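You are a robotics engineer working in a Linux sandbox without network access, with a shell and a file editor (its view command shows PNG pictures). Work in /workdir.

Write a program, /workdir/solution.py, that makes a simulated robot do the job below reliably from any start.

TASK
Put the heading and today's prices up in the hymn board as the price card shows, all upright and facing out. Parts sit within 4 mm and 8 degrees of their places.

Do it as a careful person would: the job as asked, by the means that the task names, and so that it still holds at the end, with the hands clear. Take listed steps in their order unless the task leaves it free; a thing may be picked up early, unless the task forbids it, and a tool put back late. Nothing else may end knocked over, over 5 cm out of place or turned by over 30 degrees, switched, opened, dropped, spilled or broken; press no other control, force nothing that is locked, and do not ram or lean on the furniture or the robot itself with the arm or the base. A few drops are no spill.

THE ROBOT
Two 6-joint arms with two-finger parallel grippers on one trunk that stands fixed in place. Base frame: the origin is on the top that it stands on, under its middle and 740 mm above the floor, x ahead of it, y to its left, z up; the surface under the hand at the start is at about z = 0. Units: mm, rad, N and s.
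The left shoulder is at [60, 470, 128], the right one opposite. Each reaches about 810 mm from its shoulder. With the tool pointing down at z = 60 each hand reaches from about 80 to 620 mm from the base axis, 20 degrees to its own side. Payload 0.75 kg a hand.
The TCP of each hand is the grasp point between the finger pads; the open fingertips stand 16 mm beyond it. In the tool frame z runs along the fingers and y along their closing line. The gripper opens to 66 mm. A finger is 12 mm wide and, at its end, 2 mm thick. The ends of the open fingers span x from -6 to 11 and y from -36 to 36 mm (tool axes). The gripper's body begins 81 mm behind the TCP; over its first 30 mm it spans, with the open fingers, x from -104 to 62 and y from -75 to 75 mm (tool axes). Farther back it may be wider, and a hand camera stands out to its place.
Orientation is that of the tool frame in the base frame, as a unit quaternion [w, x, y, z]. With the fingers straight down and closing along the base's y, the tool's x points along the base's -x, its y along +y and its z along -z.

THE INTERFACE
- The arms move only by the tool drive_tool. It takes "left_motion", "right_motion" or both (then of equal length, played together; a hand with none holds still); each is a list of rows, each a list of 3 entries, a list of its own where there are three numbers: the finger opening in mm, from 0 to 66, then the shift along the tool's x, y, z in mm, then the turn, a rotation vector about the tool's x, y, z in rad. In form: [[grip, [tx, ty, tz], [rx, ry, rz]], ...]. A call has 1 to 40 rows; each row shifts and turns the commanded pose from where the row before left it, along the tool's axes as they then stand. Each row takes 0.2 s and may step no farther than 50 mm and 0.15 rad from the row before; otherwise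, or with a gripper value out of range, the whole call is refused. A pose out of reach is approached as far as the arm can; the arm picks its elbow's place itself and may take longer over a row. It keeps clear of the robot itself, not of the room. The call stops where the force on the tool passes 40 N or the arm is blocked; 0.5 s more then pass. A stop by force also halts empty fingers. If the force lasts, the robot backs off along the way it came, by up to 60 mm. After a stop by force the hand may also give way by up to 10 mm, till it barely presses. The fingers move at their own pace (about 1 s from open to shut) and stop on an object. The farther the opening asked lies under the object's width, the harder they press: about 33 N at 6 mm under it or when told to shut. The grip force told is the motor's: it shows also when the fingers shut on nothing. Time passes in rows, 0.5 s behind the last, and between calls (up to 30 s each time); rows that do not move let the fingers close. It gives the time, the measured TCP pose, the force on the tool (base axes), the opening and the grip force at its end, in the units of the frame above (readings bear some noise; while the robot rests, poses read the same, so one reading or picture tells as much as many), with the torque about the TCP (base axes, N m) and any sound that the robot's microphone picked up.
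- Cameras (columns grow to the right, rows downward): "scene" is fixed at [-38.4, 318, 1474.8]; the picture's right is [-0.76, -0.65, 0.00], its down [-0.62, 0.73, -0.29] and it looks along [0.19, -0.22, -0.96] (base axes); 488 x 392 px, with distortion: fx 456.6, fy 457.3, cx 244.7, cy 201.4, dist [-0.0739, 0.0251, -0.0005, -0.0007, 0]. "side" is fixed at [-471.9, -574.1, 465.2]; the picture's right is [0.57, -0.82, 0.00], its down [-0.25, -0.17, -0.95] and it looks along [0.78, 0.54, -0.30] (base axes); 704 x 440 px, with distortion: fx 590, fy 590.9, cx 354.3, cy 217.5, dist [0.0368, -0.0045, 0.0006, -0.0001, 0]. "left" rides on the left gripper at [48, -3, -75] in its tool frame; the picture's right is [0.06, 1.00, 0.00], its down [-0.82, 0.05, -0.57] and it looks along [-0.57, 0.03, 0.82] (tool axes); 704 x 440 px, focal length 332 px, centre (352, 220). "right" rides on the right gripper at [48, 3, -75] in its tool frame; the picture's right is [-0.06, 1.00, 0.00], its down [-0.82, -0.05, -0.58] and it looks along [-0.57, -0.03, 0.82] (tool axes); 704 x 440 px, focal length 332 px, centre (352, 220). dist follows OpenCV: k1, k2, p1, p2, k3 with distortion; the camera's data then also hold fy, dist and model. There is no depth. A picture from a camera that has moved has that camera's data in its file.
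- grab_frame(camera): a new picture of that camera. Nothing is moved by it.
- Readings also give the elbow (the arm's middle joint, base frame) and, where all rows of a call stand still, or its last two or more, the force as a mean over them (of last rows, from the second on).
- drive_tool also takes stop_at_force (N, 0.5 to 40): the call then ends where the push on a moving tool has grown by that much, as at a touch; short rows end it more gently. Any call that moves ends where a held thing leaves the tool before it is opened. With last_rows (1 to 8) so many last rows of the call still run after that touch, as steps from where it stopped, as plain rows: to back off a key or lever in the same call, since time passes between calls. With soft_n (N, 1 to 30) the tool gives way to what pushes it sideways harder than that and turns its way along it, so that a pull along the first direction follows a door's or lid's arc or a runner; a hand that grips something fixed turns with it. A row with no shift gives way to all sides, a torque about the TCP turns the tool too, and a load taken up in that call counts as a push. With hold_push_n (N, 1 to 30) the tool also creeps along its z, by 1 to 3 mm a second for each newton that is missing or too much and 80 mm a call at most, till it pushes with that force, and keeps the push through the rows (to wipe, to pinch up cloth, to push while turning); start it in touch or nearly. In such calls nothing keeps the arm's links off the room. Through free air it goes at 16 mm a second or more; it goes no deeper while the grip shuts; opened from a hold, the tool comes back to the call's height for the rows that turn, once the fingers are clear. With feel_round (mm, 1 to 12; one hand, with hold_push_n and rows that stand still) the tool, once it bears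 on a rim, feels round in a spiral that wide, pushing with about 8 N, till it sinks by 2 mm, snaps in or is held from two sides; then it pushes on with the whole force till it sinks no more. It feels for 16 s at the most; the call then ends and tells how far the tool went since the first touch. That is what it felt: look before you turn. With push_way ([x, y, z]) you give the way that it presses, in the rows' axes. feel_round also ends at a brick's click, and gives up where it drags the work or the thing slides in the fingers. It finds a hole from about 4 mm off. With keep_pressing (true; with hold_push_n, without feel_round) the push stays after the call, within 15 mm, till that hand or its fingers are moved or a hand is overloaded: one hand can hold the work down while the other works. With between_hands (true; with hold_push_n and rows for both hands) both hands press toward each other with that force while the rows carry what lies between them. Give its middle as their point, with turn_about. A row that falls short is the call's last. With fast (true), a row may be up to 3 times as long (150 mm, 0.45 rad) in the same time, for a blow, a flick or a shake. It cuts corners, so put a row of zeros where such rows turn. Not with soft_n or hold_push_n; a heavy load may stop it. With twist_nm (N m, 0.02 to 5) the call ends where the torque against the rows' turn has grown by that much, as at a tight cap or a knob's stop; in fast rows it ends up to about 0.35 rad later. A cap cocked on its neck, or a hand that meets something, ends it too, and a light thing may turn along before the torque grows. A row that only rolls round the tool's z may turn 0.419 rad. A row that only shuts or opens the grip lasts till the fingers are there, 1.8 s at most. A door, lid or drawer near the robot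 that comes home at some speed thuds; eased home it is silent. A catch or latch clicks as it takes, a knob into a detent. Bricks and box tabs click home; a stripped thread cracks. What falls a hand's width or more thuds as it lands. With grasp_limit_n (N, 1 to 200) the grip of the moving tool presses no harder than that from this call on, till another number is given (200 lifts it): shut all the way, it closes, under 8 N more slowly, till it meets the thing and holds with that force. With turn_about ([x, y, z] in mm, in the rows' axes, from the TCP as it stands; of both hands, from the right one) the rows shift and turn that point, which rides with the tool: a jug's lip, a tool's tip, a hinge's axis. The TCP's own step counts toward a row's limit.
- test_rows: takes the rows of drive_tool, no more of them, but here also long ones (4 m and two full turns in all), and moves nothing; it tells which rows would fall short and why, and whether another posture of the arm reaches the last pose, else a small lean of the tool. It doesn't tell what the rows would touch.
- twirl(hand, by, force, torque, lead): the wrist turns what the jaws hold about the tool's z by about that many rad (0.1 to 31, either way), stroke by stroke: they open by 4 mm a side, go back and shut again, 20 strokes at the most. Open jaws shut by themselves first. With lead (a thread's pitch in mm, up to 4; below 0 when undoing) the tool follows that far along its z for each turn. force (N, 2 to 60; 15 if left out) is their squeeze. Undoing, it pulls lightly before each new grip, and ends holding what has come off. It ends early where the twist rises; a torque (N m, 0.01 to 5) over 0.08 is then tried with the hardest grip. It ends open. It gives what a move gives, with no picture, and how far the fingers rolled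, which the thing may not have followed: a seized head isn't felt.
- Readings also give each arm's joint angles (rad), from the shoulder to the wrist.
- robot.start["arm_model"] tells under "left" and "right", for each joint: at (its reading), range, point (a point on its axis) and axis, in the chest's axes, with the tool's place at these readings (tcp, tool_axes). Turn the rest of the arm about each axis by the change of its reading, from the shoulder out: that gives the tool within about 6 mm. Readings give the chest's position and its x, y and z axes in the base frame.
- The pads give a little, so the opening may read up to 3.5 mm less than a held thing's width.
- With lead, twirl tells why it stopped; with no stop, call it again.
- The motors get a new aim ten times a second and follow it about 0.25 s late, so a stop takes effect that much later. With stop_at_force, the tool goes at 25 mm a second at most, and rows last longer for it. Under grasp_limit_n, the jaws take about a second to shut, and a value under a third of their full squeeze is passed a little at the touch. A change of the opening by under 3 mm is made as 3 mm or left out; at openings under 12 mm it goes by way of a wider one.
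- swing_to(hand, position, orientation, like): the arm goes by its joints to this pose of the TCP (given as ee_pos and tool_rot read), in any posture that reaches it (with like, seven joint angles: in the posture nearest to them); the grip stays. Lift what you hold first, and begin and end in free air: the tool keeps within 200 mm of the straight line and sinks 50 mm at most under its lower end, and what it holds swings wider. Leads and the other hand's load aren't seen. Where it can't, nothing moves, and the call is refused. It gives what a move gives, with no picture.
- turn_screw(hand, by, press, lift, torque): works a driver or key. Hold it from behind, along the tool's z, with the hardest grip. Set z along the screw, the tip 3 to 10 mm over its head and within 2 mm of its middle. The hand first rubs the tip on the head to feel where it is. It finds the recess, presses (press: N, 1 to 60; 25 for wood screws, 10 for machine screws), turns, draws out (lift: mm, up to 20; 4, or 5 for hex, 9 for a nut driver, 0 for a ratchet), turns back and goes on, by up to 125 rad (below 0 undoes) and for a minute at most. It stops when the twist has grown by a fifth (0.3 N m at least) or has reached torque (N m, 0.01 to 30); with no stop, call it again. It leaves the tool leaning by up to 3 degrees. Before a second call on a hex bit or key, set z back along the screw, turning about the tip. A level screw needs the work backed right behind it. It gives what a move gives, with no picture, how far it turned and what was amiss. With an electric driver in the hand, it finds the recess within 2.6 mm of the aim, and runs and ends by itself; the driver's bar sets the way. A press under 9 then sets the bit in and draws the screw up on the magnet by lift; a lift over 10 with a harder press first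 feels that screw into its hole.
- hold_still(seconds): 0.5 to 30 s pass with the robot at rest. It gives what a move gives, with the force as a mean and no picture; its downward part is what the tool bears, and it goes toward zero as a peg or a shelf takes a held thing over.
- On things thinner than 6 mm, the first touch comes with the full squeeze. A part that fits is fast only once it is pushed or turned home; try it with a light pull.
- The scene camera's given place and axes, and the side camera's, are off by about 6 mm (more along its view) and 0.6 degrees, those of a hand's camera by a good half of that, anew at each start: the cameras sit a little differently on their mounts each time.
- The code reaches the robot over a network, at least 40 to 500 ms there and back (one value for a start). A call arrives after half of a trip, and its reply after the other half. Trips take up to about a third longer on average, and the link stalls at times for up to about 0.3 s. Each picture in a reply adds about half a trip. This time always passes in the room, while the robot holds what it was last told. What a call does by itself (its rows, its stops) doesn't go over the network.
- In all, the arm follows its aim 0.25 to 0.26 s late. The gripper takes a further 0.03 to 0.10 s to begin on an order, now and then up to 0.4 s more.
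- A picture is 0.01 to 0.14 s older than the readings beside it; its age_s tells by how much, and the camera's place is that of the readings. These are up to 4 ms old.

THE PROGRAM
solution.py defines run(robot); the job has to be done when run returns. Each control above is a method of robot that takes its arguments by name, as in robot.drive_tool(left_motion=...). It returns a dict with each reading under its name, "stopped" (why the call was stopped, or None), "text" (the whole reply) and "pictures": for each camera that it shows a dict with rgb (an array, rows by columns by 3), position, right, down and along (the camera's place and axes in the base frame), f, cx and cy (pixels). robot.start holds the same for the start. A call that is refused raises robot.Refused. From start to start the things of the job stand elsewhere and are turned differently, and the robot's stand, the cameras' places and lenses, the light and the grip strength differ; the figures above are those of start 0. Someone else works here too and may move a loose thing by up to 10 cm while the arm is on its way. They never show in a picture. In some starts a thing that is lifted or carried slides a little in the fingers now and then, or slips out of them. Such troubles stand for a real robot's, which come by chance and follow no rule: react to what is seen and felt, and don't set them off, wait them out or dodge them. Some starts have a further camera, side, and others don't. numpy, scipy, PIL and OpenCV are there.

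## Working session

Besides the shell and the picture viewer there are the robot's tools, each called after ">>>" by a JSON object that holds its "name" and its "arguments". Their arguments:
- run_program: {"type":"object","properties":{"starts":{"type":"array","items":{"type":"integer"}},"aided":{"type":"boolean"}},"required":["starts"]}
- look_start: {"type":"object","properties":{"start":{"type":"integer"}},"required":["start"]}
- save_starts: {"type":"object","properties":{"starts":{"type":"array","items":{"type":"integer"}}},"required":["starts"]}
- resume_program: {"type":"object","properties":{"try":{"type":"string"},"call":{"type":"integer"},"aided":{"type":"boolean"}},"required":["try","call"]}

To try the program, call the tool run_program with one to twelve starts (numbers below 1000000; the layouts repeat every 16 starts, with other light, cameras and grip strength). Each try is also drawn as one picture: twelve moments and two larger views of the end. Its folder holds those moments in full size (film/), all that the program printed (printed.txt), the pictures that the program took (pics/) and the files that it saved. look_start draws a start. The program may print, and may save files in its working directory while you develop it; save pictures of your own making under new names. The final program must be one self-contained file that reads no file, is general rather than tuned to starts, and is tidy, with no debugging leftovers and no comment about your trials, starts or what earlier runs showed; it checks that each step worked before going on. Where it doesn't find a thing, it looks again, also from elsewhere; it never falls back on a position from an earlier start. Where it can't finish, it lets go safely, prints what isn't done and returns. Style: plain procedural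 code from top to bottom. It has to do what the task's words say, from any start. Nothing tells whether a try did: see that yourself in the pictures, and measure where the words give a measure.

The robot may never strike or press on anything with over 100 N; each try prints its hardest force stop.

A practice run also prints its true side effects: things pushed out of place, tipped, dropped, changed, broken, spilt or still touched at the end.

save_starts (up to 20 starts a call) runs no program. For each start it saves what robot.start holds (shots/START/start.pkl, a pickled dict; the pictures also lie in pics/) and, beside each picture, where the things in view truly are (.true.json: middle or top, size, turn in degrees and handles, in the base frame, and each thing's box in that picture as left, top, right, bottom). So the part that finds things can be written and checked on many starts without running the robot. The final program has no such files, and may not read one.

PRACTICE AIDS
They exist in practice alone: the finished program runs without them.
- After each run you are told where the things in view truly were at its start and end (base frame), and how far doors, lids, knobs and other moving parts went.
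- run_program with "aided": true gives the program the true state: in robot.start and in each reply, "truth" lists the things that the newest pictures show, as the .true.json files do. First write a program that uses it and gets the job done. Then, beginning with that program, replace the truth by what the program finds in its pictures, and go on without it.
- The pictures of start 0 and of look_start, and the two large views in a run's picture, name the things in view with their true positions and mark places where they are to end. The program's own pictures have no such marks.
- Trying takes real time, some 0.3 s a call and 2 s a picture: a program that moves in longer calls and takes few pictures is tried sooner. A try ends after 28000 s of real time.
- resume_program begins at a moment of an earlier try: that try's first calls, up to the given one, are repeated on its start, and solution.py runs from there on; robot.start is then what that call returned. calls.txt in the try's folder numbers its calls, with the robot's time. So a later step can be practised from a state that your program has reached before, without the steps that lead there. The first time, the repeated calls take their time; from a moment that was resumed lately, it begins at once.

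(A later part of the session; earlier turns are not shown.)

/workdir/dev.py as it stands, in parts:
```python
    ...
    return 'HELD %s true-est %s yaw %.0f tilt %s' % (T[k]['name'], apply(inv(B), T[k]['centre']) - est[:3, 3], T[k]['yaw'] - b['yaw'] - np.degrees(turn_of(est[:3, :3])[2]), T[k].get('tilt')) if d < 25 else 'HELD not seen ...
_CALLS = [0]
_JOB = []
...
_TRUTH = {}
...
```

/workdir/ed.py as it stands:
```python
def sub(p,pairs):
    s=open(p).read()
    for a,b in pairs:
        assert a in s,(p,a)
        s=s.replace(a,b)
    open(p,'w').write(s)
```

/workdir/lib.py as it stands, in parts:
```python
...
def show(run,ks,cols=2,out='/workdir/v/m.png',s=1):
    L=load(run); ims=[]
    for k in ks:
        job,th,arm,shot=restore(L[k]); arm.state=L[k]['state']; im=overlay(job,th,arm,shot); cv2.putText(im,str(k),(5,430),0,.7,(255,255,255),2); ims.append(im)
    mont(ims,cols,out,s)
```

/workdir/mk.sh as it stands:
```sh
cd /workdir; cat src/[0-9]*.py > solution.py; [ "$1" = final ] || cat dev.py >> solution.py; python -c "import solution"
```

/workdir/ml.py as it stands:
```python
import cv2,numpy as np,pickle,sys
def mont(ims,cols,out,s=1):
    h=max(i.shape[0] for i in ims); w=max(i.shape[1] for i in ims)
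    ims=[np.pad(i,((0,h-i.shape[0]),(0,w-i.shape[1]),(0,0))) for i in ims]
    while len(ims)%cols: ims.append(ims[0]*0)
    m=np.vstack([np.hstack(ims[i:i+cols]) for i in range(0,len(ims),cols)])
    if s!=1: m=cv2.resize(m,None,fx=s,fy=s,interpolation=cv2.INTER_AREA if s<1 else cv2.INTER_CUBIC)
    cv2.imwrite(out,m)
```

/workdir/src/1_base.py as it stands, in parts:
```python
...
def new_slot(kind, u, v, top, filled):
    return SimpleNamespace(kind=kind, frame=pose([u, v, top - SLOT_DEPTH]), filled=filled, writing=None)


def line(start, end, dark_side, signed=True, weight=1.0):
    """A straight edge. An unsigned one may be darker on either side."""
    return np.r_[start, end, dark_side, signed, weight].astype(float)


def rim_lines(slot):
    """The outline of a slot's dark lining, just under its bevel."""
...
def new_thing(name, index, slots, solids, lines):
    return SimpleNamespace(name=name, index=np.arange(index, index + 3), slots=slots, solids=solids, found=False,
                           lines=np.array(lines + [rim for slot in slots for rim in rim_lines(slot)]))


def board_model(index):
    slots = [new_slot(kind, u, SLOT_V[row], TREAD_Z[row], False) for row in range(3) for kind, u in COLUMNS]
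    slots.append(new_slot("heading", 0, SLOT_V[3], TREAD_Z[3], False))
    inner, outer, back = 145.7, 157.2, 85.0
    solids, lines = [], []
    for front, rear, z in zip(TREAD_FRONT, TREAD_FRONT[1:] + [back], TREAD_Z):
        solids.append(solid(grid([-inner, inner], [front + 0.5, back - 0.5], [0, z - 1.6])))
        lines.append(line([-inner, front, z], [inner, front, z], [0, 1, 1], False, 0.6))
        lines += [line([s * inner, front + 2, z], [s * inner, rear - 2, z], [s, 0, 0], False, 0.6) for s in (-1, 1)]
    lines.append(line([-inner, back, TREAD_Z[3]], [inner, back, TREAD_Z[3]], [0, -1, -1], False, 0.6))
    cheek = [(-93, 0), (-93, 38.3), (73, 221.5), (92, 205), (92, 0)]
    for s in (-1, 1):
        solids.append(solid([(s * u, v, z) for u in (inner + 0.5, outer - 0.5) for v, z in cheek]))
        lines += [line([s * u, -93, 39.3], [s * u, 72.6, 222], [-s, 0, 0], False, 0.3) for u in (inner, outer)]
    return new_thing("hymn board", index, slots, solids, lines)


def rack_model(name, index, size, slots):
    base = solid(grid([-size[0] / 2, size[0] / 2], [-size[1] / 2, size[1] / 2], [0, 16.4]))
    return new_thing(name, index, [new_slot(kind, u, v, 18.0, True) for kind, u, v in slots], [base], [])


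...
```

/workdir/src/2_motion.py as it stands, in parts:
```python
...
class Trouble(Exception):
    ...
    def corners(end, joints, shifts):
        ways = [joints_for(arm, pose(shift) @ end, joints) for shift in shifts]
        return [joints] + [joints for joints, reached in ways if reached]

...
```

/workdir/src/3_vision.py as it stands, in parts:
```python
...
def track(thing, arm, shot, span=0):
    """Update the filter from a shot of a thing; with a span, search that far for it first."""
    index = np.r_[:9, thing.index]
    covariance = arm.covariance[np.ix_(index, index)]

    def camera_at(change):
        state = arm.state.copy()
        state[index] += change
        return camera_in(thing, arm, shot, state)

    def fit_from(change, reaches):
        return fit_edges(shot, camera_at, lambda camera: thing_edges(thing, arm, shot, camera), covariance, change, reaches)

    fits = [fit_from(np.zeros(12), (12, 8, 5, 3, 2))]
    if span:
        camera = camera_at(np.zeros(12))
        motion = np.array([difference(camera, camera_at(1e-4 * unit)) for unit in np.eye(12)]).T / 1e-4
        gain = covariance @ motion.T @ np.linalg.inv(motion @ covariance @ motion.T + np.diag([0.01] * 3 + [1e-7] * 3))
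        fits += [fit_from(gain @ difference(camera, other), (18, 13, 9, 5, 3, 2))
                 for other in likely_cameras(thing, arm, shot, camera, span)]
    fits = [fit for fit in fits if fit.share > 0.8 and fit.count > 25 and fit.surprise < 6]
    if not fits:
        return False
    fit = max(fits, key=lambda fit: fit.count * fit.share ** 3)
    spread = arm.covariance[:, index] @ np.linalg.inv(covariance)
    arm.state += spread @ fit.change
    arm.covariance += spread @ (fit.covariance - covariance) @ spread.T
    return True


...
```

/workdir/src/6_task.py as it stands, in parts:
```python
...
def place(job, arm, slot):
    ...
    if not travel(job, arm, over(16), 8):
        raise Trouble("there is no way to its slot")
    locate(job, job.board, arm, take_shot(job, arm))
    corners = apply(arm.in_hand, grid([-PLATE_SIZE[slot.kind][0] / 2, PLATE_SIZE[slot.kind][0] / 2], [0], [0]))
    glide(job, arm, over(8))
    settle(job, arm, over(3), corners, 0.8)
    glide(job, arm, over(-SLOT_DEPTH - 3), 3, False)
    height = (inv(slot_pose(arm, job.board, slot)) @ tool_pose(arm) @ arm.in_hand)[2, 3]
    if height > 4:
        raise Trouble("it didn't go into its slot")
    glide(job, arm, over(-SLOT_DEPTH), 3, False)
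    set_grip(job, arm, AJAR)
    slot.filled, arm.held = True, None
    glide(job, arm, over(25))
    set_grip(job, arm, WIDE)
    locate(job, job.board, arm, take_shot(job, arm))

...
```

```bash
cd /workdir; sed -n '/== PLATE/,$p' runs/007_start0/dev.txt | cut -c1-170 | sed 's/ right / /' | head -90
```

```text
== PLATE tile [-60.   0.] -> [ 25.2 -79.   13. ] tilt 0 call 24
    drive 26 miss mm [ 0.8 -0.  -1.1] mrad [ 0.   2.3  1.5 -3.5 -4.5  0.6] way [-1  1 -1  1 -1 -1] F [-3.9 -4.3 -0.7] op 65.9 call 25
  track#9 number rack 0 True share 0.84 n 146 sur 2.2 at [-59.6   1.5 119.4] jump [0.3 1.5 0.4] [-0.1  0.3 -0.1]
    drive 3 miss mm [ 1.1 -0.5 -0.4] mrad [-4.2  2.1 -1.   0.6  0.5 -1.9] way [ 1  1  1 -1 -1  1] F [ 0.7 -0.5  3.4] op 28.1 call 28
    drive 4 miss mm [ 0.7 -0.9  0.3] mrad [-4.5 -0.8 -0.3  1.9  2.7 -3.1] way [ 1  1  1 -1 -1  1] F [-0.1  0.7  2.3] op 28.1 call 29
    drive 1 miss mm [-0.3 -0.  -0.7] mrad [ 1.1  1.8  0.5 -0.7 -0.6 -0.4] way [ 1  1  1 -1 -1  1] F [2.  1.  1.7] op 28.1 call 30
  track#10 number rack 0 True share 0.92 n 142 sur 2.5 at [-60.1  -1.2  57.2] jump [ 0.2  0.4 -0. ] [-0.2  0.1  0.1]
    drive 5 miss mm [-0.2  1.  -0.7] mrad [ 2.5  3.6 -1.4 -0.5 -2.2  3.4] way [ 1 -1 -1 -1  1  1] F [ 0.8 -0.2 -3.1] op 4.7 call 34
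    drive 3 miss mm [ 0.8  0.2 -1. ] mrad [-1.2  3.3 -0.2 -0.9 -3.1  0.5] way [-1 -1 -1 -1  1 -1] F [-0.9  1.4 -4.4] op 4.7 call 35
    drive 21 miss mm [-1.9  0.3  2.4] mrad [ 3.6 -4.4 -1.2  1.5  2.2  2.1] way [ 1  1 -1  1  1  1] F [-1.7 -8.  -1.8] op 4.7 call 36
  track#11 hymn board 0 True share 1.00 n 185 sur 2.5 at [ 75.5 -81.8 135.8] jump [ 0.1 -0.2 -0.7] [ 0.  -0.  -0.8]
    HELD number six tile true-est [1.  3.8 0.2] yaw 1 tilt 0
    drive 7 miss mm [-0.2  0.3  0.7] mrad [  0.5  -5.7   7.7   0.  -10.    7.3] way [ 1  1 -1 -1 -1  1] F [-2.4 -9.7 -1.4] op 4.7 call 38
  track#12 hymn board 0 True share 1.00 n 152 sur 1.3 at [ 25.  -80.1  92.7] jump [-0.2 -0.4 -0.4] [0.1 0.  0. ]
    HELD number six tile true-est [0.5 4.  1.3] yaw 0 tilt 1
    drive 1 miss mm [-0.5 -0.7  0.6] mrad [ 2.1 -0.5 -1.3 -3.7  5.9  0.4] way [-1  1  1  1 -1 -1] F [1.1 2.  2.7] op 4.7 call 40
    drive 1 miss mm [-0.5 -0.2 -0.3] mrad [ 2.3  2.1 -2.6 -3.6  4.6  0.4] way [-1  1  1  1 -1 -1] F [-0.1  1.3  2.4] op 4.7 call 41
    drive 6 miss mm [ 0.4 -0.   1. ] mrad [-1.6 -2.1  0.4  2.5 -0.2 -0. ] way [-1  1  1  1 -1 -1] F [0.6 3.  6. ] op 4.7 call 42
    drive 1 miss mm [0.4 0.9 1.3] mrad [-0.1  0.4 -5.  -0.5  2.1 -0.4] way [ 1 -1 -1 -1  1 -1] F [ 0.4 -0.2 -4.1] op 4.7 call 43
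    drive 4 miss mm [-0.3  0.5  1. ] mrad [-0.7 -1.4 -0.8  3.8 -0.7 -4.7] way [-1 -1 -1  1  1 -1] F [ 0.5 -0.3 -3.9] op 27.7 call 45
  track#13 hymn board 0 True share 1.00 n 394 sur 1.3 at [ 24.8 -80.  104.3] jump [ 0.2 -0.3  0.1] [ 0.2 -0.   0. ]
== PLATE tile [-60. -60.] -> [ 77.5 -79.   13. ] tilt 0 call 47
    drive 25 miss mm [ 0.2  0.  -0.4] mrad [-1.3  2.5 -1.   1.2  1.   4.4] way [-1  1  1  1 -1 -1] F [-0.7  1.4  3.6] op 65.9 call 48
  track#14 number rack 0 True share 0.85 n 157 sur 1.2 at [-60.5 -59.9 119.6] jump [-0.5  0.8 -0.1] [0.  0.  0.1]
    drive 3 miss mm [-0.8  0.3 -0.8] mrad [ 2.   0.7  2.2  1.7 -3.3 -0.4] way [ 1  1  1  1 -1  1] F [1.3 0.8 3.5] op 27.7 call 51
    drive 4 miss mm [ 0.2 -0.2 -0.4] mrad [ 1.1  2.3 -0.8 -3.5  1.2  4.1] way [-1  1  1 -1 -1  1] F [-0.9  1.6  3.4] op 27.7 call 52
  track#15 number rack 0 True share 0.83 n 96 sur 1.3 at [-60.  -60.4  58. ] jump [-0.1  0.2  0.3] [-0.1  0.1  0. ]
    drive 5 miss mm [0.8 1.  0.4] mrad [-1.7  1.8 -3.3  1.2 -0.9  0.1] way [-1 -1 -1 -1  1  1] F [-1.2  0.1 -3.4] op 4.7 call 56
    drive 3 miss mm [-0.7  1.3  0.7] mrad [ 5.8  0.5 -3.2 -2.   0.7  5.8] way [ 1 -1 -1 -1  1  1] F [-0.3  0.3 -4.3] op 4.7 call 57
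    drive 15 miss mm [0.3 0.  1.1] mrad [ 1.1 -0.8 -2.8 -3.7  3.2  0.4] way [ 1  1 -1  1  1  1] F [-1.1 -6.3 -2.3] op 4.7 call 58
  track#16 hymn board 0 True share 1.00 n 234 sur 1.1 at [128.7 -79.9 135.5] jump [ 0.6 -0.5 -0. ] [-0.1 -0.1 -0.2]
    HELD number five tile true-est [ 0.3  3.9 -0.3] yaw 0 tilt 0
    drive 6 miss mm [1.8 0.3 1.2] mrad [-4.   0.9 -5.6  0.7  4.4 -8.1] way [ 1  1 -1  1 -1  1] F [-1.3 -7.  -0.4] op 4.7 call 60
  track#17 hymn board 0 True share 1.00 n 154 sur 0.8 at [ 78.3 -77.9  93.5] jump [0.2 0.2 0. ] [ 0.1 -0.   0. ]
    HELD number five tile true-est [-0.2  3.9 -0.3] yaw 1 tilt 0
    drive 1 miss mm [0.6 1.3 1.2] mrad [ 0.5 -1.2 -2.3 -2.4 -3.4 -5.9] way [ 1  1  1  1 -1  1] F [0.6 0.4 1.5] op 4.7 call 62
    drive 1 miss mm [ 0.4 -0.1  1.5] mrad [ 0.2 -6.   4.4 -2.4 -5.3  2.2] way [ 1  1  1  1 -1  1] F [0.9 0.3 3.2] op 4.7 call 63
    drive 7 miss mm [0.2 0.3 2.1] mrad [-1.1 -4.3 -0.5  2.1  0.2 -4.3] way [ 1  1  1  1 -1 -1] F [1.  1.7 7.3] op 4.7 call 64
    drive 1 miss mm [ 0.6  0.  -0.9] mrad [-1.   1.3  1.2 -0.6 -3.2 -3.2] way [ 1  1 -1 -1  1  1] F [ 0.1 -2.7 -0.1] op 4.7 call 65
    drive 4 miss mm [-0.3 -0.3 -2.1] mrad [-0.4  3.7  1.4  2.1 -0.6 -1.9] way [ 1 -1 -1 -1  1  1] F [ 0.1 -0.2 -4.4] op 27.7 call 67
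  track#18 hymn board 0 True share 0.98 n 358 sur 1.0 at [ 78.5 -80.2 101.1] jump [ 0.2 -0.2 -0.2] [ 0.1 -0.   0. ]
== PLATE tile [ 60. -60.] -> [ 25.2 -29.   65.5] tilt 0 call 69
    drive 29 miss mm [-1.3  0.5  0.5] mrad [ 5.2 -5.5  1.8  1.2  1.  11.5] way [-1 -1  1  1 -1 -1] F [2.6 4.3 1.6] op 65.9 call 70
  track#19 number rack 0 True share 0.96 n 264 sur 1.1 at [ 58.6 -61.7 120.9] jump [-0.5  0.5  0.5] [-0.   0.1  0.2]
    drive 3 miss mm [-0.6 -1.  -0.6] mrad [-4.3 -0.6  2.7  2.7  1.2 -6.1] way [-1  1  1 -1 -1 -1] F [-0.5  0.2  2.8] op 27.7 call 73
    drive 4 miss mm [-0.1 -0.9 -0.2] mrad [-2.6  1.2 -0.1 -1.   3.3 -1.7] way [ 1  1  1 -1 -1  1] F [ 1.5 -0.9  3.3] op 27.7 call 74
  track#20 number rack 0 True share 0.85 n 98 sur 1.6 at [ 59.8 -61.7  57.6] jump [-0.2  0.3 -0.3] [-0.1 -0.  -0. ]
    drive 5 miss mm [-0.6 -0.6 -0.5] mrad [ 0.4 -2.2  3.6 -0.7 -1.5  1.8] way [ 1 -1 -1 -1  1 -1] F [ 1.4 -0.8 -3.8] op 4.7 call 78
    drive 3 miss mm [-2.  -0.1 -1.4] mrad [ 8.  -3.8  7.6 -1.5 -3.8  5.2] way [ 1 -1 -1  1  1 -1] F [ 0.2 -0.8 -3.7] op 4.7 call 79
    drive 31 miss mm [ 1.6 -0.6 -0.1] mrad [-4.3  1.1 -1.5  1.7  2.2 -3.6] way [-1  1 -1 -1  1 -1] F [-3.9 -7.  -3.1] op 4.7 call 80
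  track#21 hymn board 0 True share 1.00 n 260 sur 1.6 at [ 77.1 -28.2 188. ] jump [ 0.9 -0.2  1.6] [ 0.1  0.  -0.2]
    HELD number nine tile true-est [ 0.3  4.1 -1.1] yaw 0 tilt 0
    drive 7 miss mm [ 0.7 -0.9 -0.2] mrad [ -2.2  -8.2  14.9   0.7 -12.2   5.3] way [ 1  1 -1  1 -1  1] F [ -2.1 -10.4  -2.5] op 4.7 call 82
  track#22 hymn board 0 True share 1.00 n 239 sur 0.7 at [ 26.4 -28.7 144.2] jump [ 0.2  0.3 -0. ] [ 0.1 -0.  -0. ]
    HELD number nine tile true-est [ 0.   3.6 -1.3] yaw 0 tilt 0
    drive 1 miss mm [ 0.8 -0.4 -0.3] mrad [-1.9 -2.2  4.9  0.8 -4.4 -3. ] way [ 1  1  1  1 -1 -1] F [-0.2  1.2  3.4] op 4.7 call 84
    drive 1 miss mm [ 0.6 -0.2 -0.9] mrad [-0.4  1.8 -0.1 -1.9  0.2 -1.7] way [ 1  1  1 -1 -1  1] F [1.1 1.1 2.1] op 4.7 call 85
    drive 6 miss mm [0.2 0.4 2.4] mrad [  1.6   1.6 -10.9  -4.5  10.2  -0.1] way [ 1  1  1  1 -1  1] F [1.5 2.5 7.6] op 4.7 call 86
    drive 1 miss mm [ 0.3 -0.8 -0.5] mrad [-1.3 -0.6  2.8  0.9  0.5 -0.7] way [-1 -1  1  1 -1  1] F [-0.2  0.5 -1.8] op 4.7 call 87
    drive 4 miss mm [ 0.8  0.5 -1.5] mrad [-1.4  1.3  2.8  0.7 -5.9  4.2] way [ 1  1 -1  1  1 -1] F [-2.8 -7.6 -1.8] op 27.7 call 89
  track#23 hymn board 0 True share 0.98 n 589 sur 0.7 at [ 24.4 -30.  153.4] jump [-0.1 -0.2 -0.3] [ 0.1 -0.   0. ]
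== PLATE tile [ 0. 60.] -> [ 77.5 -29.   65.5] tilt 0 call 91
    drive 33 miss mm [-0.5 -0.8  0.1] mrad [-3.2 -0.2 -0.   4.3  4.7 -2.6] way [-1  1  1  1 -1 -1] F [0.4 0.3 2.5] op 65.9 call 92
  track#24 number rack 0 True share 0.88 n 193 sur 2.3 at [ -0.6  59.5 120.5] jump [-0.8  1.3  0.3] [0.  0.1 0.4]
    drive 3 miss mm [ 0.6 -0.2 -0.3] mrad [-0.5  1.3 -0.4 -2.1 -1.  -5.5] way [ 1  1  1 -1 -1  1] F [1.5 0.  2.8] op 27.7 call 95
    drive 4 miss mm [0.6 0.1 0.8] mrad [ 0.4 -2.7  0.3 -2.5 -2.   4. ] way [ 1  1  1  1 -1  1] F [1.4 0.1 3.4] op 27.7 call 96
  track#25 number rack 0 False share 0.80 n 111 sur 2.5 at [-0.2 59.6 58.8] jump [0. 0. 0.] [0. 0. 0.]
    drive 5 miss mm [-0.5 -0.2 -0.6] mrad [ 1.2  0.6  1.6 -1.2 -0.3  1.1] way [ 1 -1 -1  1  1  1] F [ 0.6 -1.  -4.6] op 4.7 call 100
    drive 3 miss mm [-0.2  0.3  0.3] mrad [ 2.   0.9 -2.1 -1.9  3.1  2.1] way [-1 -1 -1  1  1 -1] F [-0.3 -0.9 -3.6] op 4.7 call 101
    drive 21 miss mm [-0.7 -0.5 -1.8] mrad [-0.3  0.7  4.9  2.6 -1.6 -6.3] way [ 1  1 -1  1 -1  1] F [-2.7 -6.6 -3.2] op 4.7 call 102
  track#26 hymn board 0 True share 1.00 n 335 sur 1.2 at [128.9 -30.8 185.9] jump [ 0.6 -0.6 -0. ] [-0.1 -0.1 -0.3]
    HELD number five tile true-est [ 0.4  3.9 -5. ] yaw -0 tilt 2
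    drive 6 miss mm [ 0.3 -0.5  0.2] mrad [-0.7  0.1 -0.9 -0.5  2.9  0.6] way [ 1  1 -1 -1 -1  1] F [-2.4 -7.6 -1.7] op 4.7 call 104
  track#27 hymn board 0 True share 0.99 n 227 sur 0.9 at [ 78.5 -29.1 145.9] jump [0.2 0.4 0.2] [ 0.  0. -0.]
    HELD number five tile true-est [ 0.8  4.1 -5. ] yaw 0 tilt 2
    drive 1 miss mm [-0.8 -0.4 -0.9] mrad [  2.   -5.1  11.2  -1.4 -10.8  -1.9] way [ 1  1  1  1 -1 -1] F [ 0.1 -0.2  1.4] op 4.7 call 106
    drive 1 miss mm [-0.3  0.   0.6] mrad [ 1.9 -0.1 -1.8 -3.4  2.5  4. ] way [-1  1  1  1 -1  1] F [ 0.2 -0.4  3. ] op 4.7 call 107
    drive 7 miss mm [0.3 0.6 6.6] mrad [ 0.3 -8.9 -8.  -1.2  7.7  4.1] way [-1  1  1  1 -1 -1] F [ 0.1  0.5 14.4] op 4.7 call 108
    drive 2 miss mm [0.3 0.7 3.6] mrad [ 0.3 -6.4 -1.9 -1.2 -1.   4.2] way [-1  1  1  1  1 -1] F [-0.9 -1.1  7.7] op 4.7 call 109
    drive 4 miss mm [-0.3  0.6 -1.1] mrad [ 0.2  0.5  2.9  2.  -5.5  2.5] way [-1 -1 -1  1  1 -1] F [-0.1  0.2 -3.4] op 27.7 call 111
  track#28 hymn board 0 True share 0.98 n 603 sur 0.3 at [ 77.  -30.  154.7] jump [ 0.1 -0.1 -0. ] [ 0. -0. -0.]
== PLATE tile [-60.  60.] -> [ 25.2  21.  118. ] tilt 15 call 113
    drive 27 miss mm [ 0.1 -0.  -2.2] mrad [ 0.6  8.4 -3.3 -2.4  3.9 -2.1] way [-1  1  1  1 -1 -1] F [-0.1  0.4  2.1] op 65.9 call 114
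  track#29 number rack 0 False share 0.76 n 67 sur 1.3 at [-59.8  59.3 118.1] jump [0. 0. 0.] [0. 0. 0.]
Traceback (most recent call last):
  File "solution.py", line 1166, in run
    _run(_Robot(robot))
    ~~~~^^^^^^^^^^^^^^^
  File "solution.py", line 1091, in run
    pick(job, arm, rack, source, choose_grasp(job, arm, rack, source, slot))
```

View /workdir/runs/007_start0/film.png

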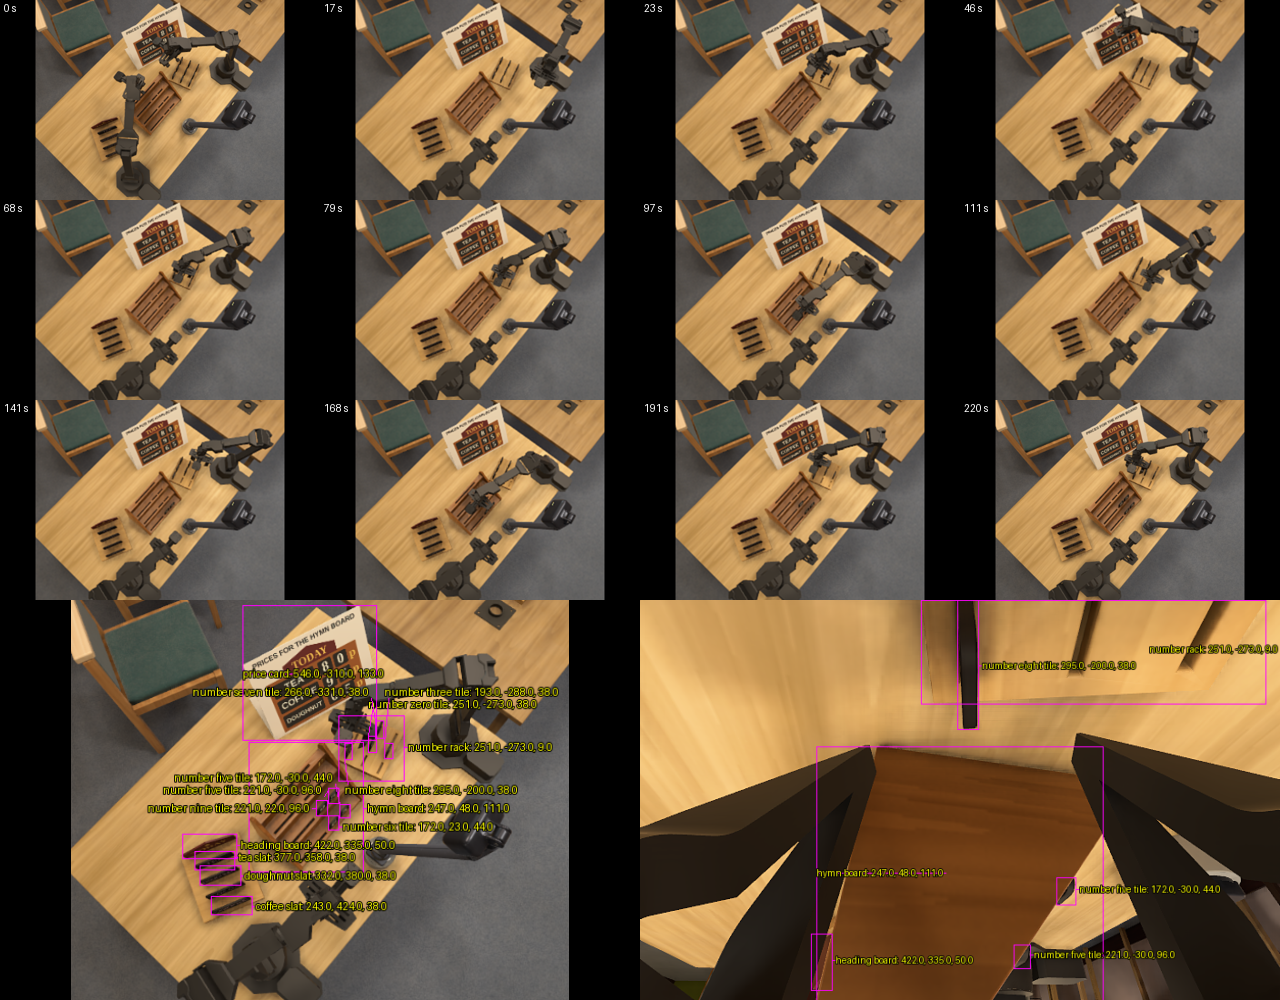

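```bash
cd /workdir; python -c "
from lib import *
show('007_start0',[9,10,11,12,22,27,28,29])"
```

```text
(no output)
```

View /workdir/v/m.png

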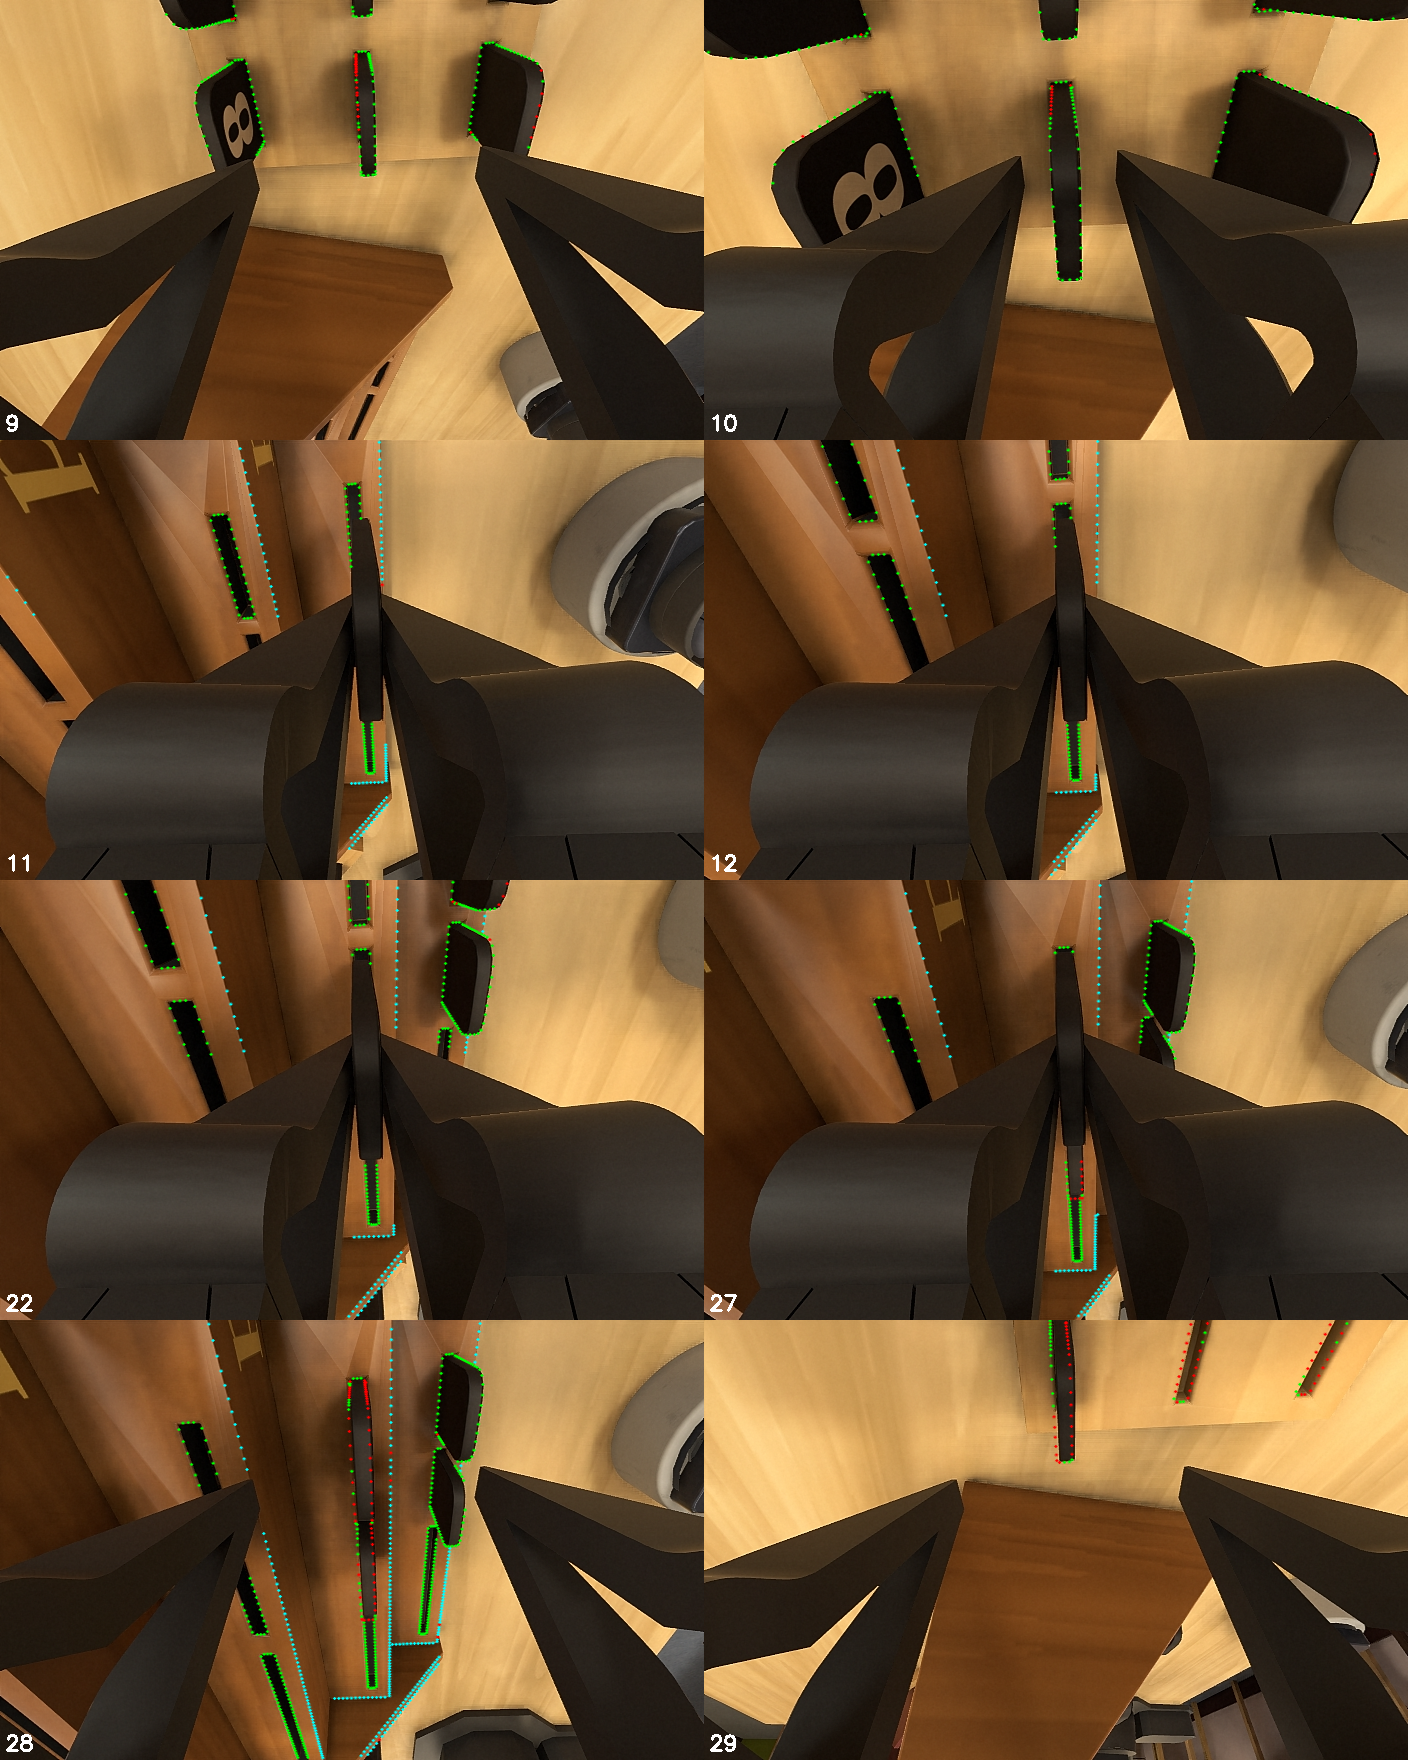

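```bash
cd /workdir; python - <<'E'
from ed import sub
sub('src/1_base.py',[('''    return SimpleNamespace(name=name, index=np.arange(index, index + 3), slots=slots, solids=solids, found=False,
                           lines=np.array(lines + [rim for slot in slots for rim in rim_lines(slot)]))''',
'''    return SimpleNamespace(name=name, index=np.arange(index, index + 3), slots=slots, solids=solids, lines=lines,
                           found=False)'''),
('''    solids, lines = [], []
''','''    solids, lines = [], [rim for slot in slots for rim in rim_lines(slot)]
'''),
('''    return new_thing(name, index, [new_slot(kind, u, v, 18.0, True) for kind, u, v in slots], [base], [])''',
'''    corners = np.array([[-1, -1], [1, -1], [1, 1], [-1, 1], [-1, -1]]) * size / 2
    lines = [line([*a, 18], [*b, 18], [*(a + b), 0], False, 0.05) for a, b in zip(corners, corners[1:])]
    return new_thing(name, index, [new_slot(kind, u, v, 18.0, True) for kind, u, v in slots], [base], lines)'''),
])
sub('src/3_vision.py',[('fit.share > 0.8 and','fit.share > 0.7 and')])
sub('src/6_task.py',[('height > 4','height > 8')])
sub('dev.py',[("_CALLS = [0]",'''def _last(job, arm, *a):
    T = _TRUTH.get('now') or []
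_CALLS = [0]''')])
E
sh mk.sh
```

```text
(no output)
```

>>> {"name": "run_program", "arguments": {"starts": [0,1,2], "aided": true}}

```text
start 0: the program ran to its end; ended at 246 s after 133 calls; force stops 0; side effects: number tile is still touched; picture: runs/008_start0/film.png
truly, at the start (base frame, mm): hymn board middle [247.0, 48.0, 111.0], turned -90.0 degrees; heading board middle [422.0, 335.0, 50.0], turned -116.0 degrees; tea slat middle [377.0, 358.0, 38.0], turned -116.0 degrees; number eight tile middle [297.0, -199.0, 38.0], turned -75.0 degrees; number zero tile middle [254.0, -272.0, 38.0], turned -75.0 degrees; coffee slat middle [243.0, 424.0, 38.0], turned -116.0 degrees; number nine tile middle [211.0, -345.0, 38.0], turned -75.0 degrees; number five tile middle [312.0, -257.0, 38.0], turned -75.0 degrees; doughnut slat middle [332.0, 380.0, 38.0], turned -116.0 degrees; number six tile middle [239.0, -214.0, 38.0], turned -75.0 degrees; number five tile middle [181.0, -229.0, 38.0], turned -75.0 degrees; number two tile middle [327.0, -315.0, 38.0], turned -75.0 degrees; number seven tile middle [269.0, -330.0, 38.0], turned -75.0 degrees; number three tile middle [196.0, -287.0, 38.0], turned -75.0 degrees; number rack middle [254.0, -272.0, 9.0], turned -75.0 degrees; price card middle [546.0, -310.0, 133.0], turned -108.0 degrees
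truly, at the end (base frame, mm): hymn board middle [247.0, 48.0, 111.0], turned -90.0 degrees; heading board middle [422.0, 335.0, 50.0], turned -116.0 degrees; tea slat middle [377.0, 358.0, 38.0], turned -116.0 degrees; number eight tile middle [271.0, 22.0, 160.0], turned -90.0 degrees; number zero tile middle [251.0, -273.0, 38.0], turned -75.0 degrees; coffee slat middle [243.0, 424.0, 38.0], turned -116.0 degrees; number nine tile middle [221.0, 22.0, 96.0], turned -90.0 degrees; number five tile middle [221.0, -30.0, 96.0], turned -90.0 degrees; doughnut slat middle [332.0, 380.0, 38.0], turned -116.0 degrees; number six tile middle [171.0, 22.0, 44.0], turned -90.0 degrees; number five tile middle [171.0, -30.0, 44.0], turned -90.0 degrees; number rack middle [251.0, -273.0, 9.0], turned -75.0 degrees; number three tile middle [193.0, -289.0, 38.0], turned -75.0 degrees; number two tile middle [324.0, -316.0, 38.0], turned -75.0 degrees; number seven tile middle [266.0, -331.0, 38.0], turned -75.0 degrees; slat rack middle [332.0, 380.0, 9.0], turned -116.0 degrees
Traceback (most recent call last):
  File "solution.py", line 1170, in run
    _run(_Robot(robot))
    ~~~~^^^^^^^^^^^^^^^
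  File "solution.py", line 1094, in run
    place(job, arm, slot)
    ~~~~~^^^^^^^^^^^^^^^^
  File "solution.py", line 1065, in place
    raise Trouble("it didn't go into its slot")
<run_path>.Trouble: it didn't go into its slot

start 1: the program ran to its end; ended at 338 s after 193 calls; force stops 0; side effects: slat doughnut is still touched; picture: runs/008_start1/film.png
truly, at the start (base frame, mm): hymn board middle [253.0, -49.0, 111.0], turned -94.0 degrees; heading board middle [378.0, 243.0, 50.0], turned -89.0 degrees; tea slat middle [328.0, 242.0, 38.0], turned -89.0 degrees; number eight tile middle [363.0, -295.0, 38.0], turned -91.0 degrees; number zero tile middle [302.0, -354.0, 38.0], turned -91.0 degrees; coffee slat middle [178.0, 239.0, 38.0], turned -89.0 degrees; number nine tile middle [241.0, -413.0, 38.0], turned -91.0 degrees; number five tile middle [362.0, -355.0, 38.0], turned -91.0 degrees; doughnut slat middle [278.0, 241.0, 38.0], turned -89.0 degrees; number six tile middle [303.0, -294.0, 38.0], turned -91.0 degrees; number five tile middle [243.0, -293.0, 38.0], turned -91.0 degrees; number three tile middle [242.0, -353.0, 38.0], turned -91.0 degrees; number rack middle [302.0, -354.0, 9.0], turned -91.0 degrees; number seven tile middle [301.0, -414.0, 38.0], turned -91.0 degrees; number two tile middle [361.0, -415.0, 38.0], turned -91.0 degrees; cocoa slat middle [228.0, 240.0, 38.0], turned -89.0 degrees
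truly, at the end (base frame, mm): hymn board middle [253.0, -49.0, 111.0], turned -94.0 degrees; heading board middle [378.0, 243.0, 50.0], turned -89.0 degrees; tea slat middle [328.0, 242.0, 38.0], turned -89.0 degrees; number eight tile middle [276.0, -75.0, 148.0], turned -93.0 degrees; number zero tile middle [272.0, -128.0, 148.0], turned -94.0 degrees; coffee slat middle [178.0, 239.0, 38.0], turned -89.0 degrees; number nine tile middle [225.0, -73.0, 96.0], turned -94.0 degrees; number five tile middle [172.0, -121.0, 44.0], turned -94.0 degrees; doughnut slat middle [179.0, 78.0, 113.0], turned -94.0 degrees; number six tile middle [176.0, -69.0, 44.0], turned -94.0 degrees; number five tile middle [222.0, -123.0, 96.0], turned -94.0 degrees; cocoa slat middle [228.0, 240.0, 38.0], turned -89.0 degrees; slat rack middle [278.0, 241.0, 9.0], turned -89.0 degrees; number three tile middle [241.0, -353.0, 38.0], turned -91.0 degrees; number rack middle [301.0, -354.0, 9.0], turned -91.0 degrees; number seven tile middle [301.0, -414.0, 38.0], turned -91.0 degrees
Traceback (most recent call last):
  File "solution.py", line 1170, in run
    _run(_Robot(robot))
    ~~~~^^^^^^^^^^^^^^^
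  File "solution.py", line 1094, in run
    place(job, arm, slot)
    ~~~~~^^^^^^^^^^^^^^^^
  File "solution.py", line 1055, in place
    raise Trouble("the board doesn't show")
<run_path>.Trouble: the board doesn't show

start 2: the program ran to its end; ended at 127 s after 65 calls; force stops 0; side effects: number tile is still touched; picture: runs/008_start2/film.png
truly, at the start (base frame, mm): hymn board middle [264.0, 45.0, 111.0], turned -91.0 degrees; heading board middle [525.0, 355.0, 50.0], turned -90.0 degrees; tea slat middle [475.0, 355.0, 38.0], turned -90.0 degrees; number eight tile middle [311.0, -179.0, 38.0], turned -67.0 degrees; number zero tile middle [279.0, -258.0, 38.0], turned -67.0 degrees; coffee slat middle [325.0, 355.0, 38.0], turned -90.0 degrees; number nine tile middle [248.0, -337.0, 38.0], turned -67.0 degrees; number five tile middle [335.0, -234.0, 38.0], turned -67.0 degrees; doughnut slat middle [425.0, 355.0, 38.0], turned -90.0 degrees; number six tile middle [256.0, -203.0, 38.0], turned -67.0 degrees; number five tile middle [201.0, -226.0, 38.0], turned -67.0 degrees; number two tile middle [358.0, -289.0, 38.0], turned -67.0 degrees; number three tile middle [224.0, -281.0, 38.0], turned -67.0 degrees; number rack middle [279.0, -258.0, 9.0], turned -67.0 degrees; number seven tile middle [303.0, -313.0, 38.0], turned -67.0 degrees; cocoa slat middle [375.0, 355.0, 38.0], turned -90.0 degrees
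truly, at the end (base frame, mm): hymn board middle [264.0, 46.0, 111.0], turned -91.0 degrees; heading board middle [525.0, 355.0, 50.0], turned -90.0 degrees; tea slat middle [475.0, 355.0, 38.0], turned -90.0 degrees; number eight tile middle [310.0, -179.0, 38.0], turned -67.0 degrees; number zero tile middle [279.0, -258.0, 38.0], turned -67.0 degrees; coffee slat middle [325.0, 355.0, 38.0], turned -90.0 degrees; number nine tile middle [248.0, -337.0, 38.0], turned -67.0 degrees; number five tile middle [188.0, -31.0, 56.0], turned -91.0 degrees; doughnut slat middle [425.0, 355.0, 38.0], turned -90.0 degrees; number six tile middle [189.0, 21.0, 44.0], turned -91.0 degrees; number five tile middle [200.0, -227.0, 38.0], turned -67.0 degrees; number rack middle [279.0, -258.0, 9.0], turned -67.0 degrees; number three tile middle [224.0, -282.0, 38.0], turned -67.0 degrees; number seven tile middle [303.0, -313.0, 38.0], turned -67.0 degrees; number two tile middle [358.0, -289.0, 38.0], turned -67.0 degrees; cocoa slat middle [375.0, 355.0, 38.0], turned -90.0 degrees
Traceback (most recent call last):
  File "solution.py", line 1170, in run
    _run(_Robot(robot))
    ~~~~^^^^^^^^^^^^^^^
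  File "solution.py", line 1094, in run
    place(job, arm, slot)
    ~~~~~^^^^^^^^^^^^^^^^
  File "solution.py", line 1065, in place
    raise Trouble("it didn't go into its slot")
<run_path>.Trouble: it didn't go into its slot
```

```bash
cd /workdir; for i in 0 1 2; do echo "--- $i"; grep -E "PLATE|HELD|!!|False" runs/008_start$i/dev.txt | cut -c1-110; grep -B7 Traceback runs/008_start$i/dev.txt | cut -c1-170; done
```

```text
--- 0
  track#2 right hymn board 60 False share 1.00 n 1114 sur 6.2 at [225.  -53.4 252.6] jump [0. 0. 0.] [0. 0. 0.
== PLATE tile [-60.   0.] -> [ 25.2 -79.   13. ] tilt 0 call 24
    HELD number six tile true-est [ 0.1  4.2 -0.1] yaw 0 tilt 0
    HELD number six tile true-est [0.6 3.5 0.3] yaw -0 tilt 0
== PLATE tile [-60. -60.] -> [ 77.5 -79.   13. ] tilt 0 call 49
    HELD number five tile true-est [ 0.8  4.1 -0.7] yaw -0 tilt 0
    HELD number five tile true-est [ 0.9  4.3 -0.7] yaw -0 tilt 0
== PLATE tile [ 60. -60.] -> [ 25.2 -29.   65.5] tilt 0 call 72
    HELD number nine tile true-est [ 0.6  4.5 -1.2] yaw -0 tilt 1
    HELD number nine tile true-est [ 0.6  3.9 -1. ] yaw -0 tilt 1
== PLATE tile [ 0. 60.] -> [ 77.5 -29.   65.5] tilt 0 call 94
    HELD number five tile true-est [ 0.9  4.6 -0.8] yaw -0 tilt 0
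    HELD number five tile true-est [ 0.6  4.4 -0.6] yaw -0 tilt 0
== PLATE tile [-60.  60.] -> [ 25.2  21.  118. ] tilt 15 call 116
    HELD number eight tile true-est [ 0.4  4.5 -1.8] yaw 1 tilt 0
    HELD number eight tile true-est [ 0.4  3.6 -1.1] yaw 0 tilt 0
    HELD number eight tile true-est [ 0.4  4.5 -1.8] yaw 1 tilt 0
    drive right 6 miss mm [-0.6 -0.3  0.7] mrad [-1.2  0.2 -2.6  5.1  5.   2.2] way [ 1  1 -1 -1 -1  1] F [-4.1 -9.9 -3.4] op 4.7 call 129
  track#32 right hymn board 0 True share 0.98 n 283 sur 0.6 at [ 25.   19.5 197. ] jump [ 0.2 -0.1  0.2] [ 0. -0.  0.]
    HELD number eight tile true-est [ 0.4  3.6 -1.1] yaw 0 tilt 0
    drive right 1 miss mm [ 1.1 -0.1  1.8] mrad [-0.9  1.3 -8.1 -3.1  6.   2.7] way [-1 -1  1 -1 -1 -1] F [ 4.9 10.9  3. ] op 4.7 call 131
    drive right 1 miss mm [-0.7 -0.2  1.4] mrad [ 1.1 -6.4  6.9 -0.1 -6.4 -1.4] way [ 1 -1  1  1 -1 -1] F [ 0.6  4.2 -0.9] op 4.7 call 132
    drive right 7 miss mm [ 0.2 -0.5 16.5] mrad [ -4.2 -26.   -6.7   9.9   3.1  -6.6] way [-1  1  1  1 -1 -1] F [-1.1 -2.6 16.9] op 4.7 call 133
Traceback (most recent call last):
--- 1
== PLATE tile [-60.   0.] -> [ 25.2 -79.   13. ] tilt 15 call 24
    HELD number six tile true-est [-1.2  4.7  0. ] yaw 0 tilt 1
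    HELD number six tile true-est [-1.   3.7 -0.1] yaw 0 tilt 0
== PLATE tile [ 0. 60.] -> [ 77.5 -79.   13. ] tilt 0 call 48
    HELD number five tile true-est [-0.1  4.4  0.5] yaw 0 tilt 0
    HELD number five tile true-est [-0.8  4.4 -0.1] yaw 0 tilt 0
== PLATE tile [ 60. -60.] -> [ 25.2 -29.   65.5] tilt 0 call 72
    HELD number nine tile true-est [-0.3  4.2 -0.2] yaw -0 tilt 0
    HELD number nine tile true-est [-0.1  4.4 -0.3] yaw -0 tilt 0
== PLATE tile [-60. -60.] -> [ 77.5 -29.   65.5] tilt 15 call 94
    HELD number five tile true-est [-0.8  4.6  0.1] yaw 0 tilt 0
    HELD number five tile true-est [-0.9  4.1 -0.6] yaw 0 tilt 0
== PLATE tile [-60.  60.] -> [ 25.2  21.  118. ] tilt 15 call 118
    HELD number eight tile true-est [-1.4  4.1 -1.2] yaw 0 tilt 0
    HELD number eight tile true-est [-1.1  4.  -1.6] yaw 1 tilt 0
== PLATE tile [0. 0.] -> [ 77.5  21.  118. ] tilt 0 call 141
    HELD number zero tile true-est [-0.9  4.5 -0.8] yaw 1 tilt 1
    HELD number zero tile true-est [-1.2  4.6 -0.7] yaw -0 tilt 0
== PLATE slat [0. 0.] -> [-72.2 -79.   13. ] tilt 0 call 180
  track#48 left hymn board 0 False share 0.63 n 121 sur 1.1 at [-121.6  -81.4  135.5] jump [0. 0. 0.] [0. 0. 0
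    HELD doughnut slat true-est [-0.5 -1.4 -1.7] yaw -0 tilt 0
    drive left 1 miss mm [ 0.9 -0.3  0.5] mrad [-2.9  1.  -3.4  2.6  1.7 -7.3] way [-1 -1  1  1 -1 -1] F [ 2.4 -3.8  1. ] op 28.2 call 186
  track#47 left slat rack 0 True share 0.96 n 70 sur 1.3 at [ 1.   0.7 58.8] jump [-0.4  0.7  0.3] [ 0.  0. -0.]
    drive left 5 miss mm [-0.1  0.2 -2.7] mrad [-0.6  8.8 -0.4  0.8 -0.4 -1.6] way [-1 -1 -1  1  1 -1] F [-1.1 -0.2 -4.2] op 5.1 call 190
    drive left 3 miss mm [ 0.9  0.3 -2.7] mrad [-2.1 11.4 -3.4 -0.9  2.  -3.1] way [-1 -1 -1 -1  1  1] F [-1.8 -0.5 -3.9] op 5.1 call 191
    drive left 18 miss mm [-1.4  0.1 -0.6] mrad [ 6.  -0.7  3.2 -6.  -2.  13. ] way [ 1  1 -1 -1 -1  1] F [-1.9  6.6 -2.5] op 5.1 call 192
  track#48 left hymn board 0 False share 0.63 n 121 sur 1.1 at [-121.6  -81.4  135.5] jump [0. 0. 0.] [0. 0. 0.]
    HELD doughnut slat true-est [-0.5 -1.4 -1.7] yaw -0 tilt 0
Traceback (most recent call last):
--- 2
    route False 1.0s
    route False 1.0s
    route False 1.1s
== PLATE tile [-60.   0.] -> [ 25.2 -79.   13. ] tilt 0 call 24
    HELD number six tile true-est [-0.6  4.8 -0.4] yaw 0 tilt 0
    HELD number six tile true-est [-0.7  4.2 -0.2] yaw -0 tilt 0
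== PLATE tile [ 0. 60.] -> [ 77.5 -79.   13. ] tilt 0 call 47
    HELD number five tile true-est [0.  4.9 0.4] yaw 1 tilt 0
    HELD number five tile true-est [-0.8  4.2 -0. ] yaw -0 tilt 0
    HELD number five tile true-est [0.  4.9 0.4] yaw 1 tilt 0
    drive right 7 miss mm [ 0.8 -0.1 -0.2] mrad [-1.2  3.7 -5.2 -1.3  6.4 -1.8] way [ 1  1 -1  1 -1  1] F [-2.4 -7.5 -0.2] op 4.8 call 61
  track#17 right hymn board 0 True share 0.99 n 103 sur 1.0 at [ 77.5 -77.9  92.6] jump [ 0.3 -0.3  0.2] [ 0.  -0.1  0. ]
    HELD number five tile true-est [-0.8  4.2 -0. ] yaw -0 tilt 0
    drive right 1 miss mm [0.3 0.  0.7] mrad [-0.4 -2.   0.6 -0.3 -1.1  5.5] way [ 1  1  1  1 -1  1] F [1.2 1.2 1.7] op 4.8 call 63
    drive right 1 miss mm [ 0.  -0.2  0.2] mrad [-0.4 -1.5  1.6  0.7 -0.9  5.4] way [ 1  1  1  1 -1 -1] F [0.2 0.5 2. ] op 4.8 call 64
    drive right 7 miss mm [-0.2 -0.3 13. ] mrad [ -0.  -22.2 -10.2   1.   24.4  -3.9] way [ 1  1  1  1 -1 -1] F [-1.3 -4.7 19.5] op 4.8 call 65
Traceback (most recent call last):
```

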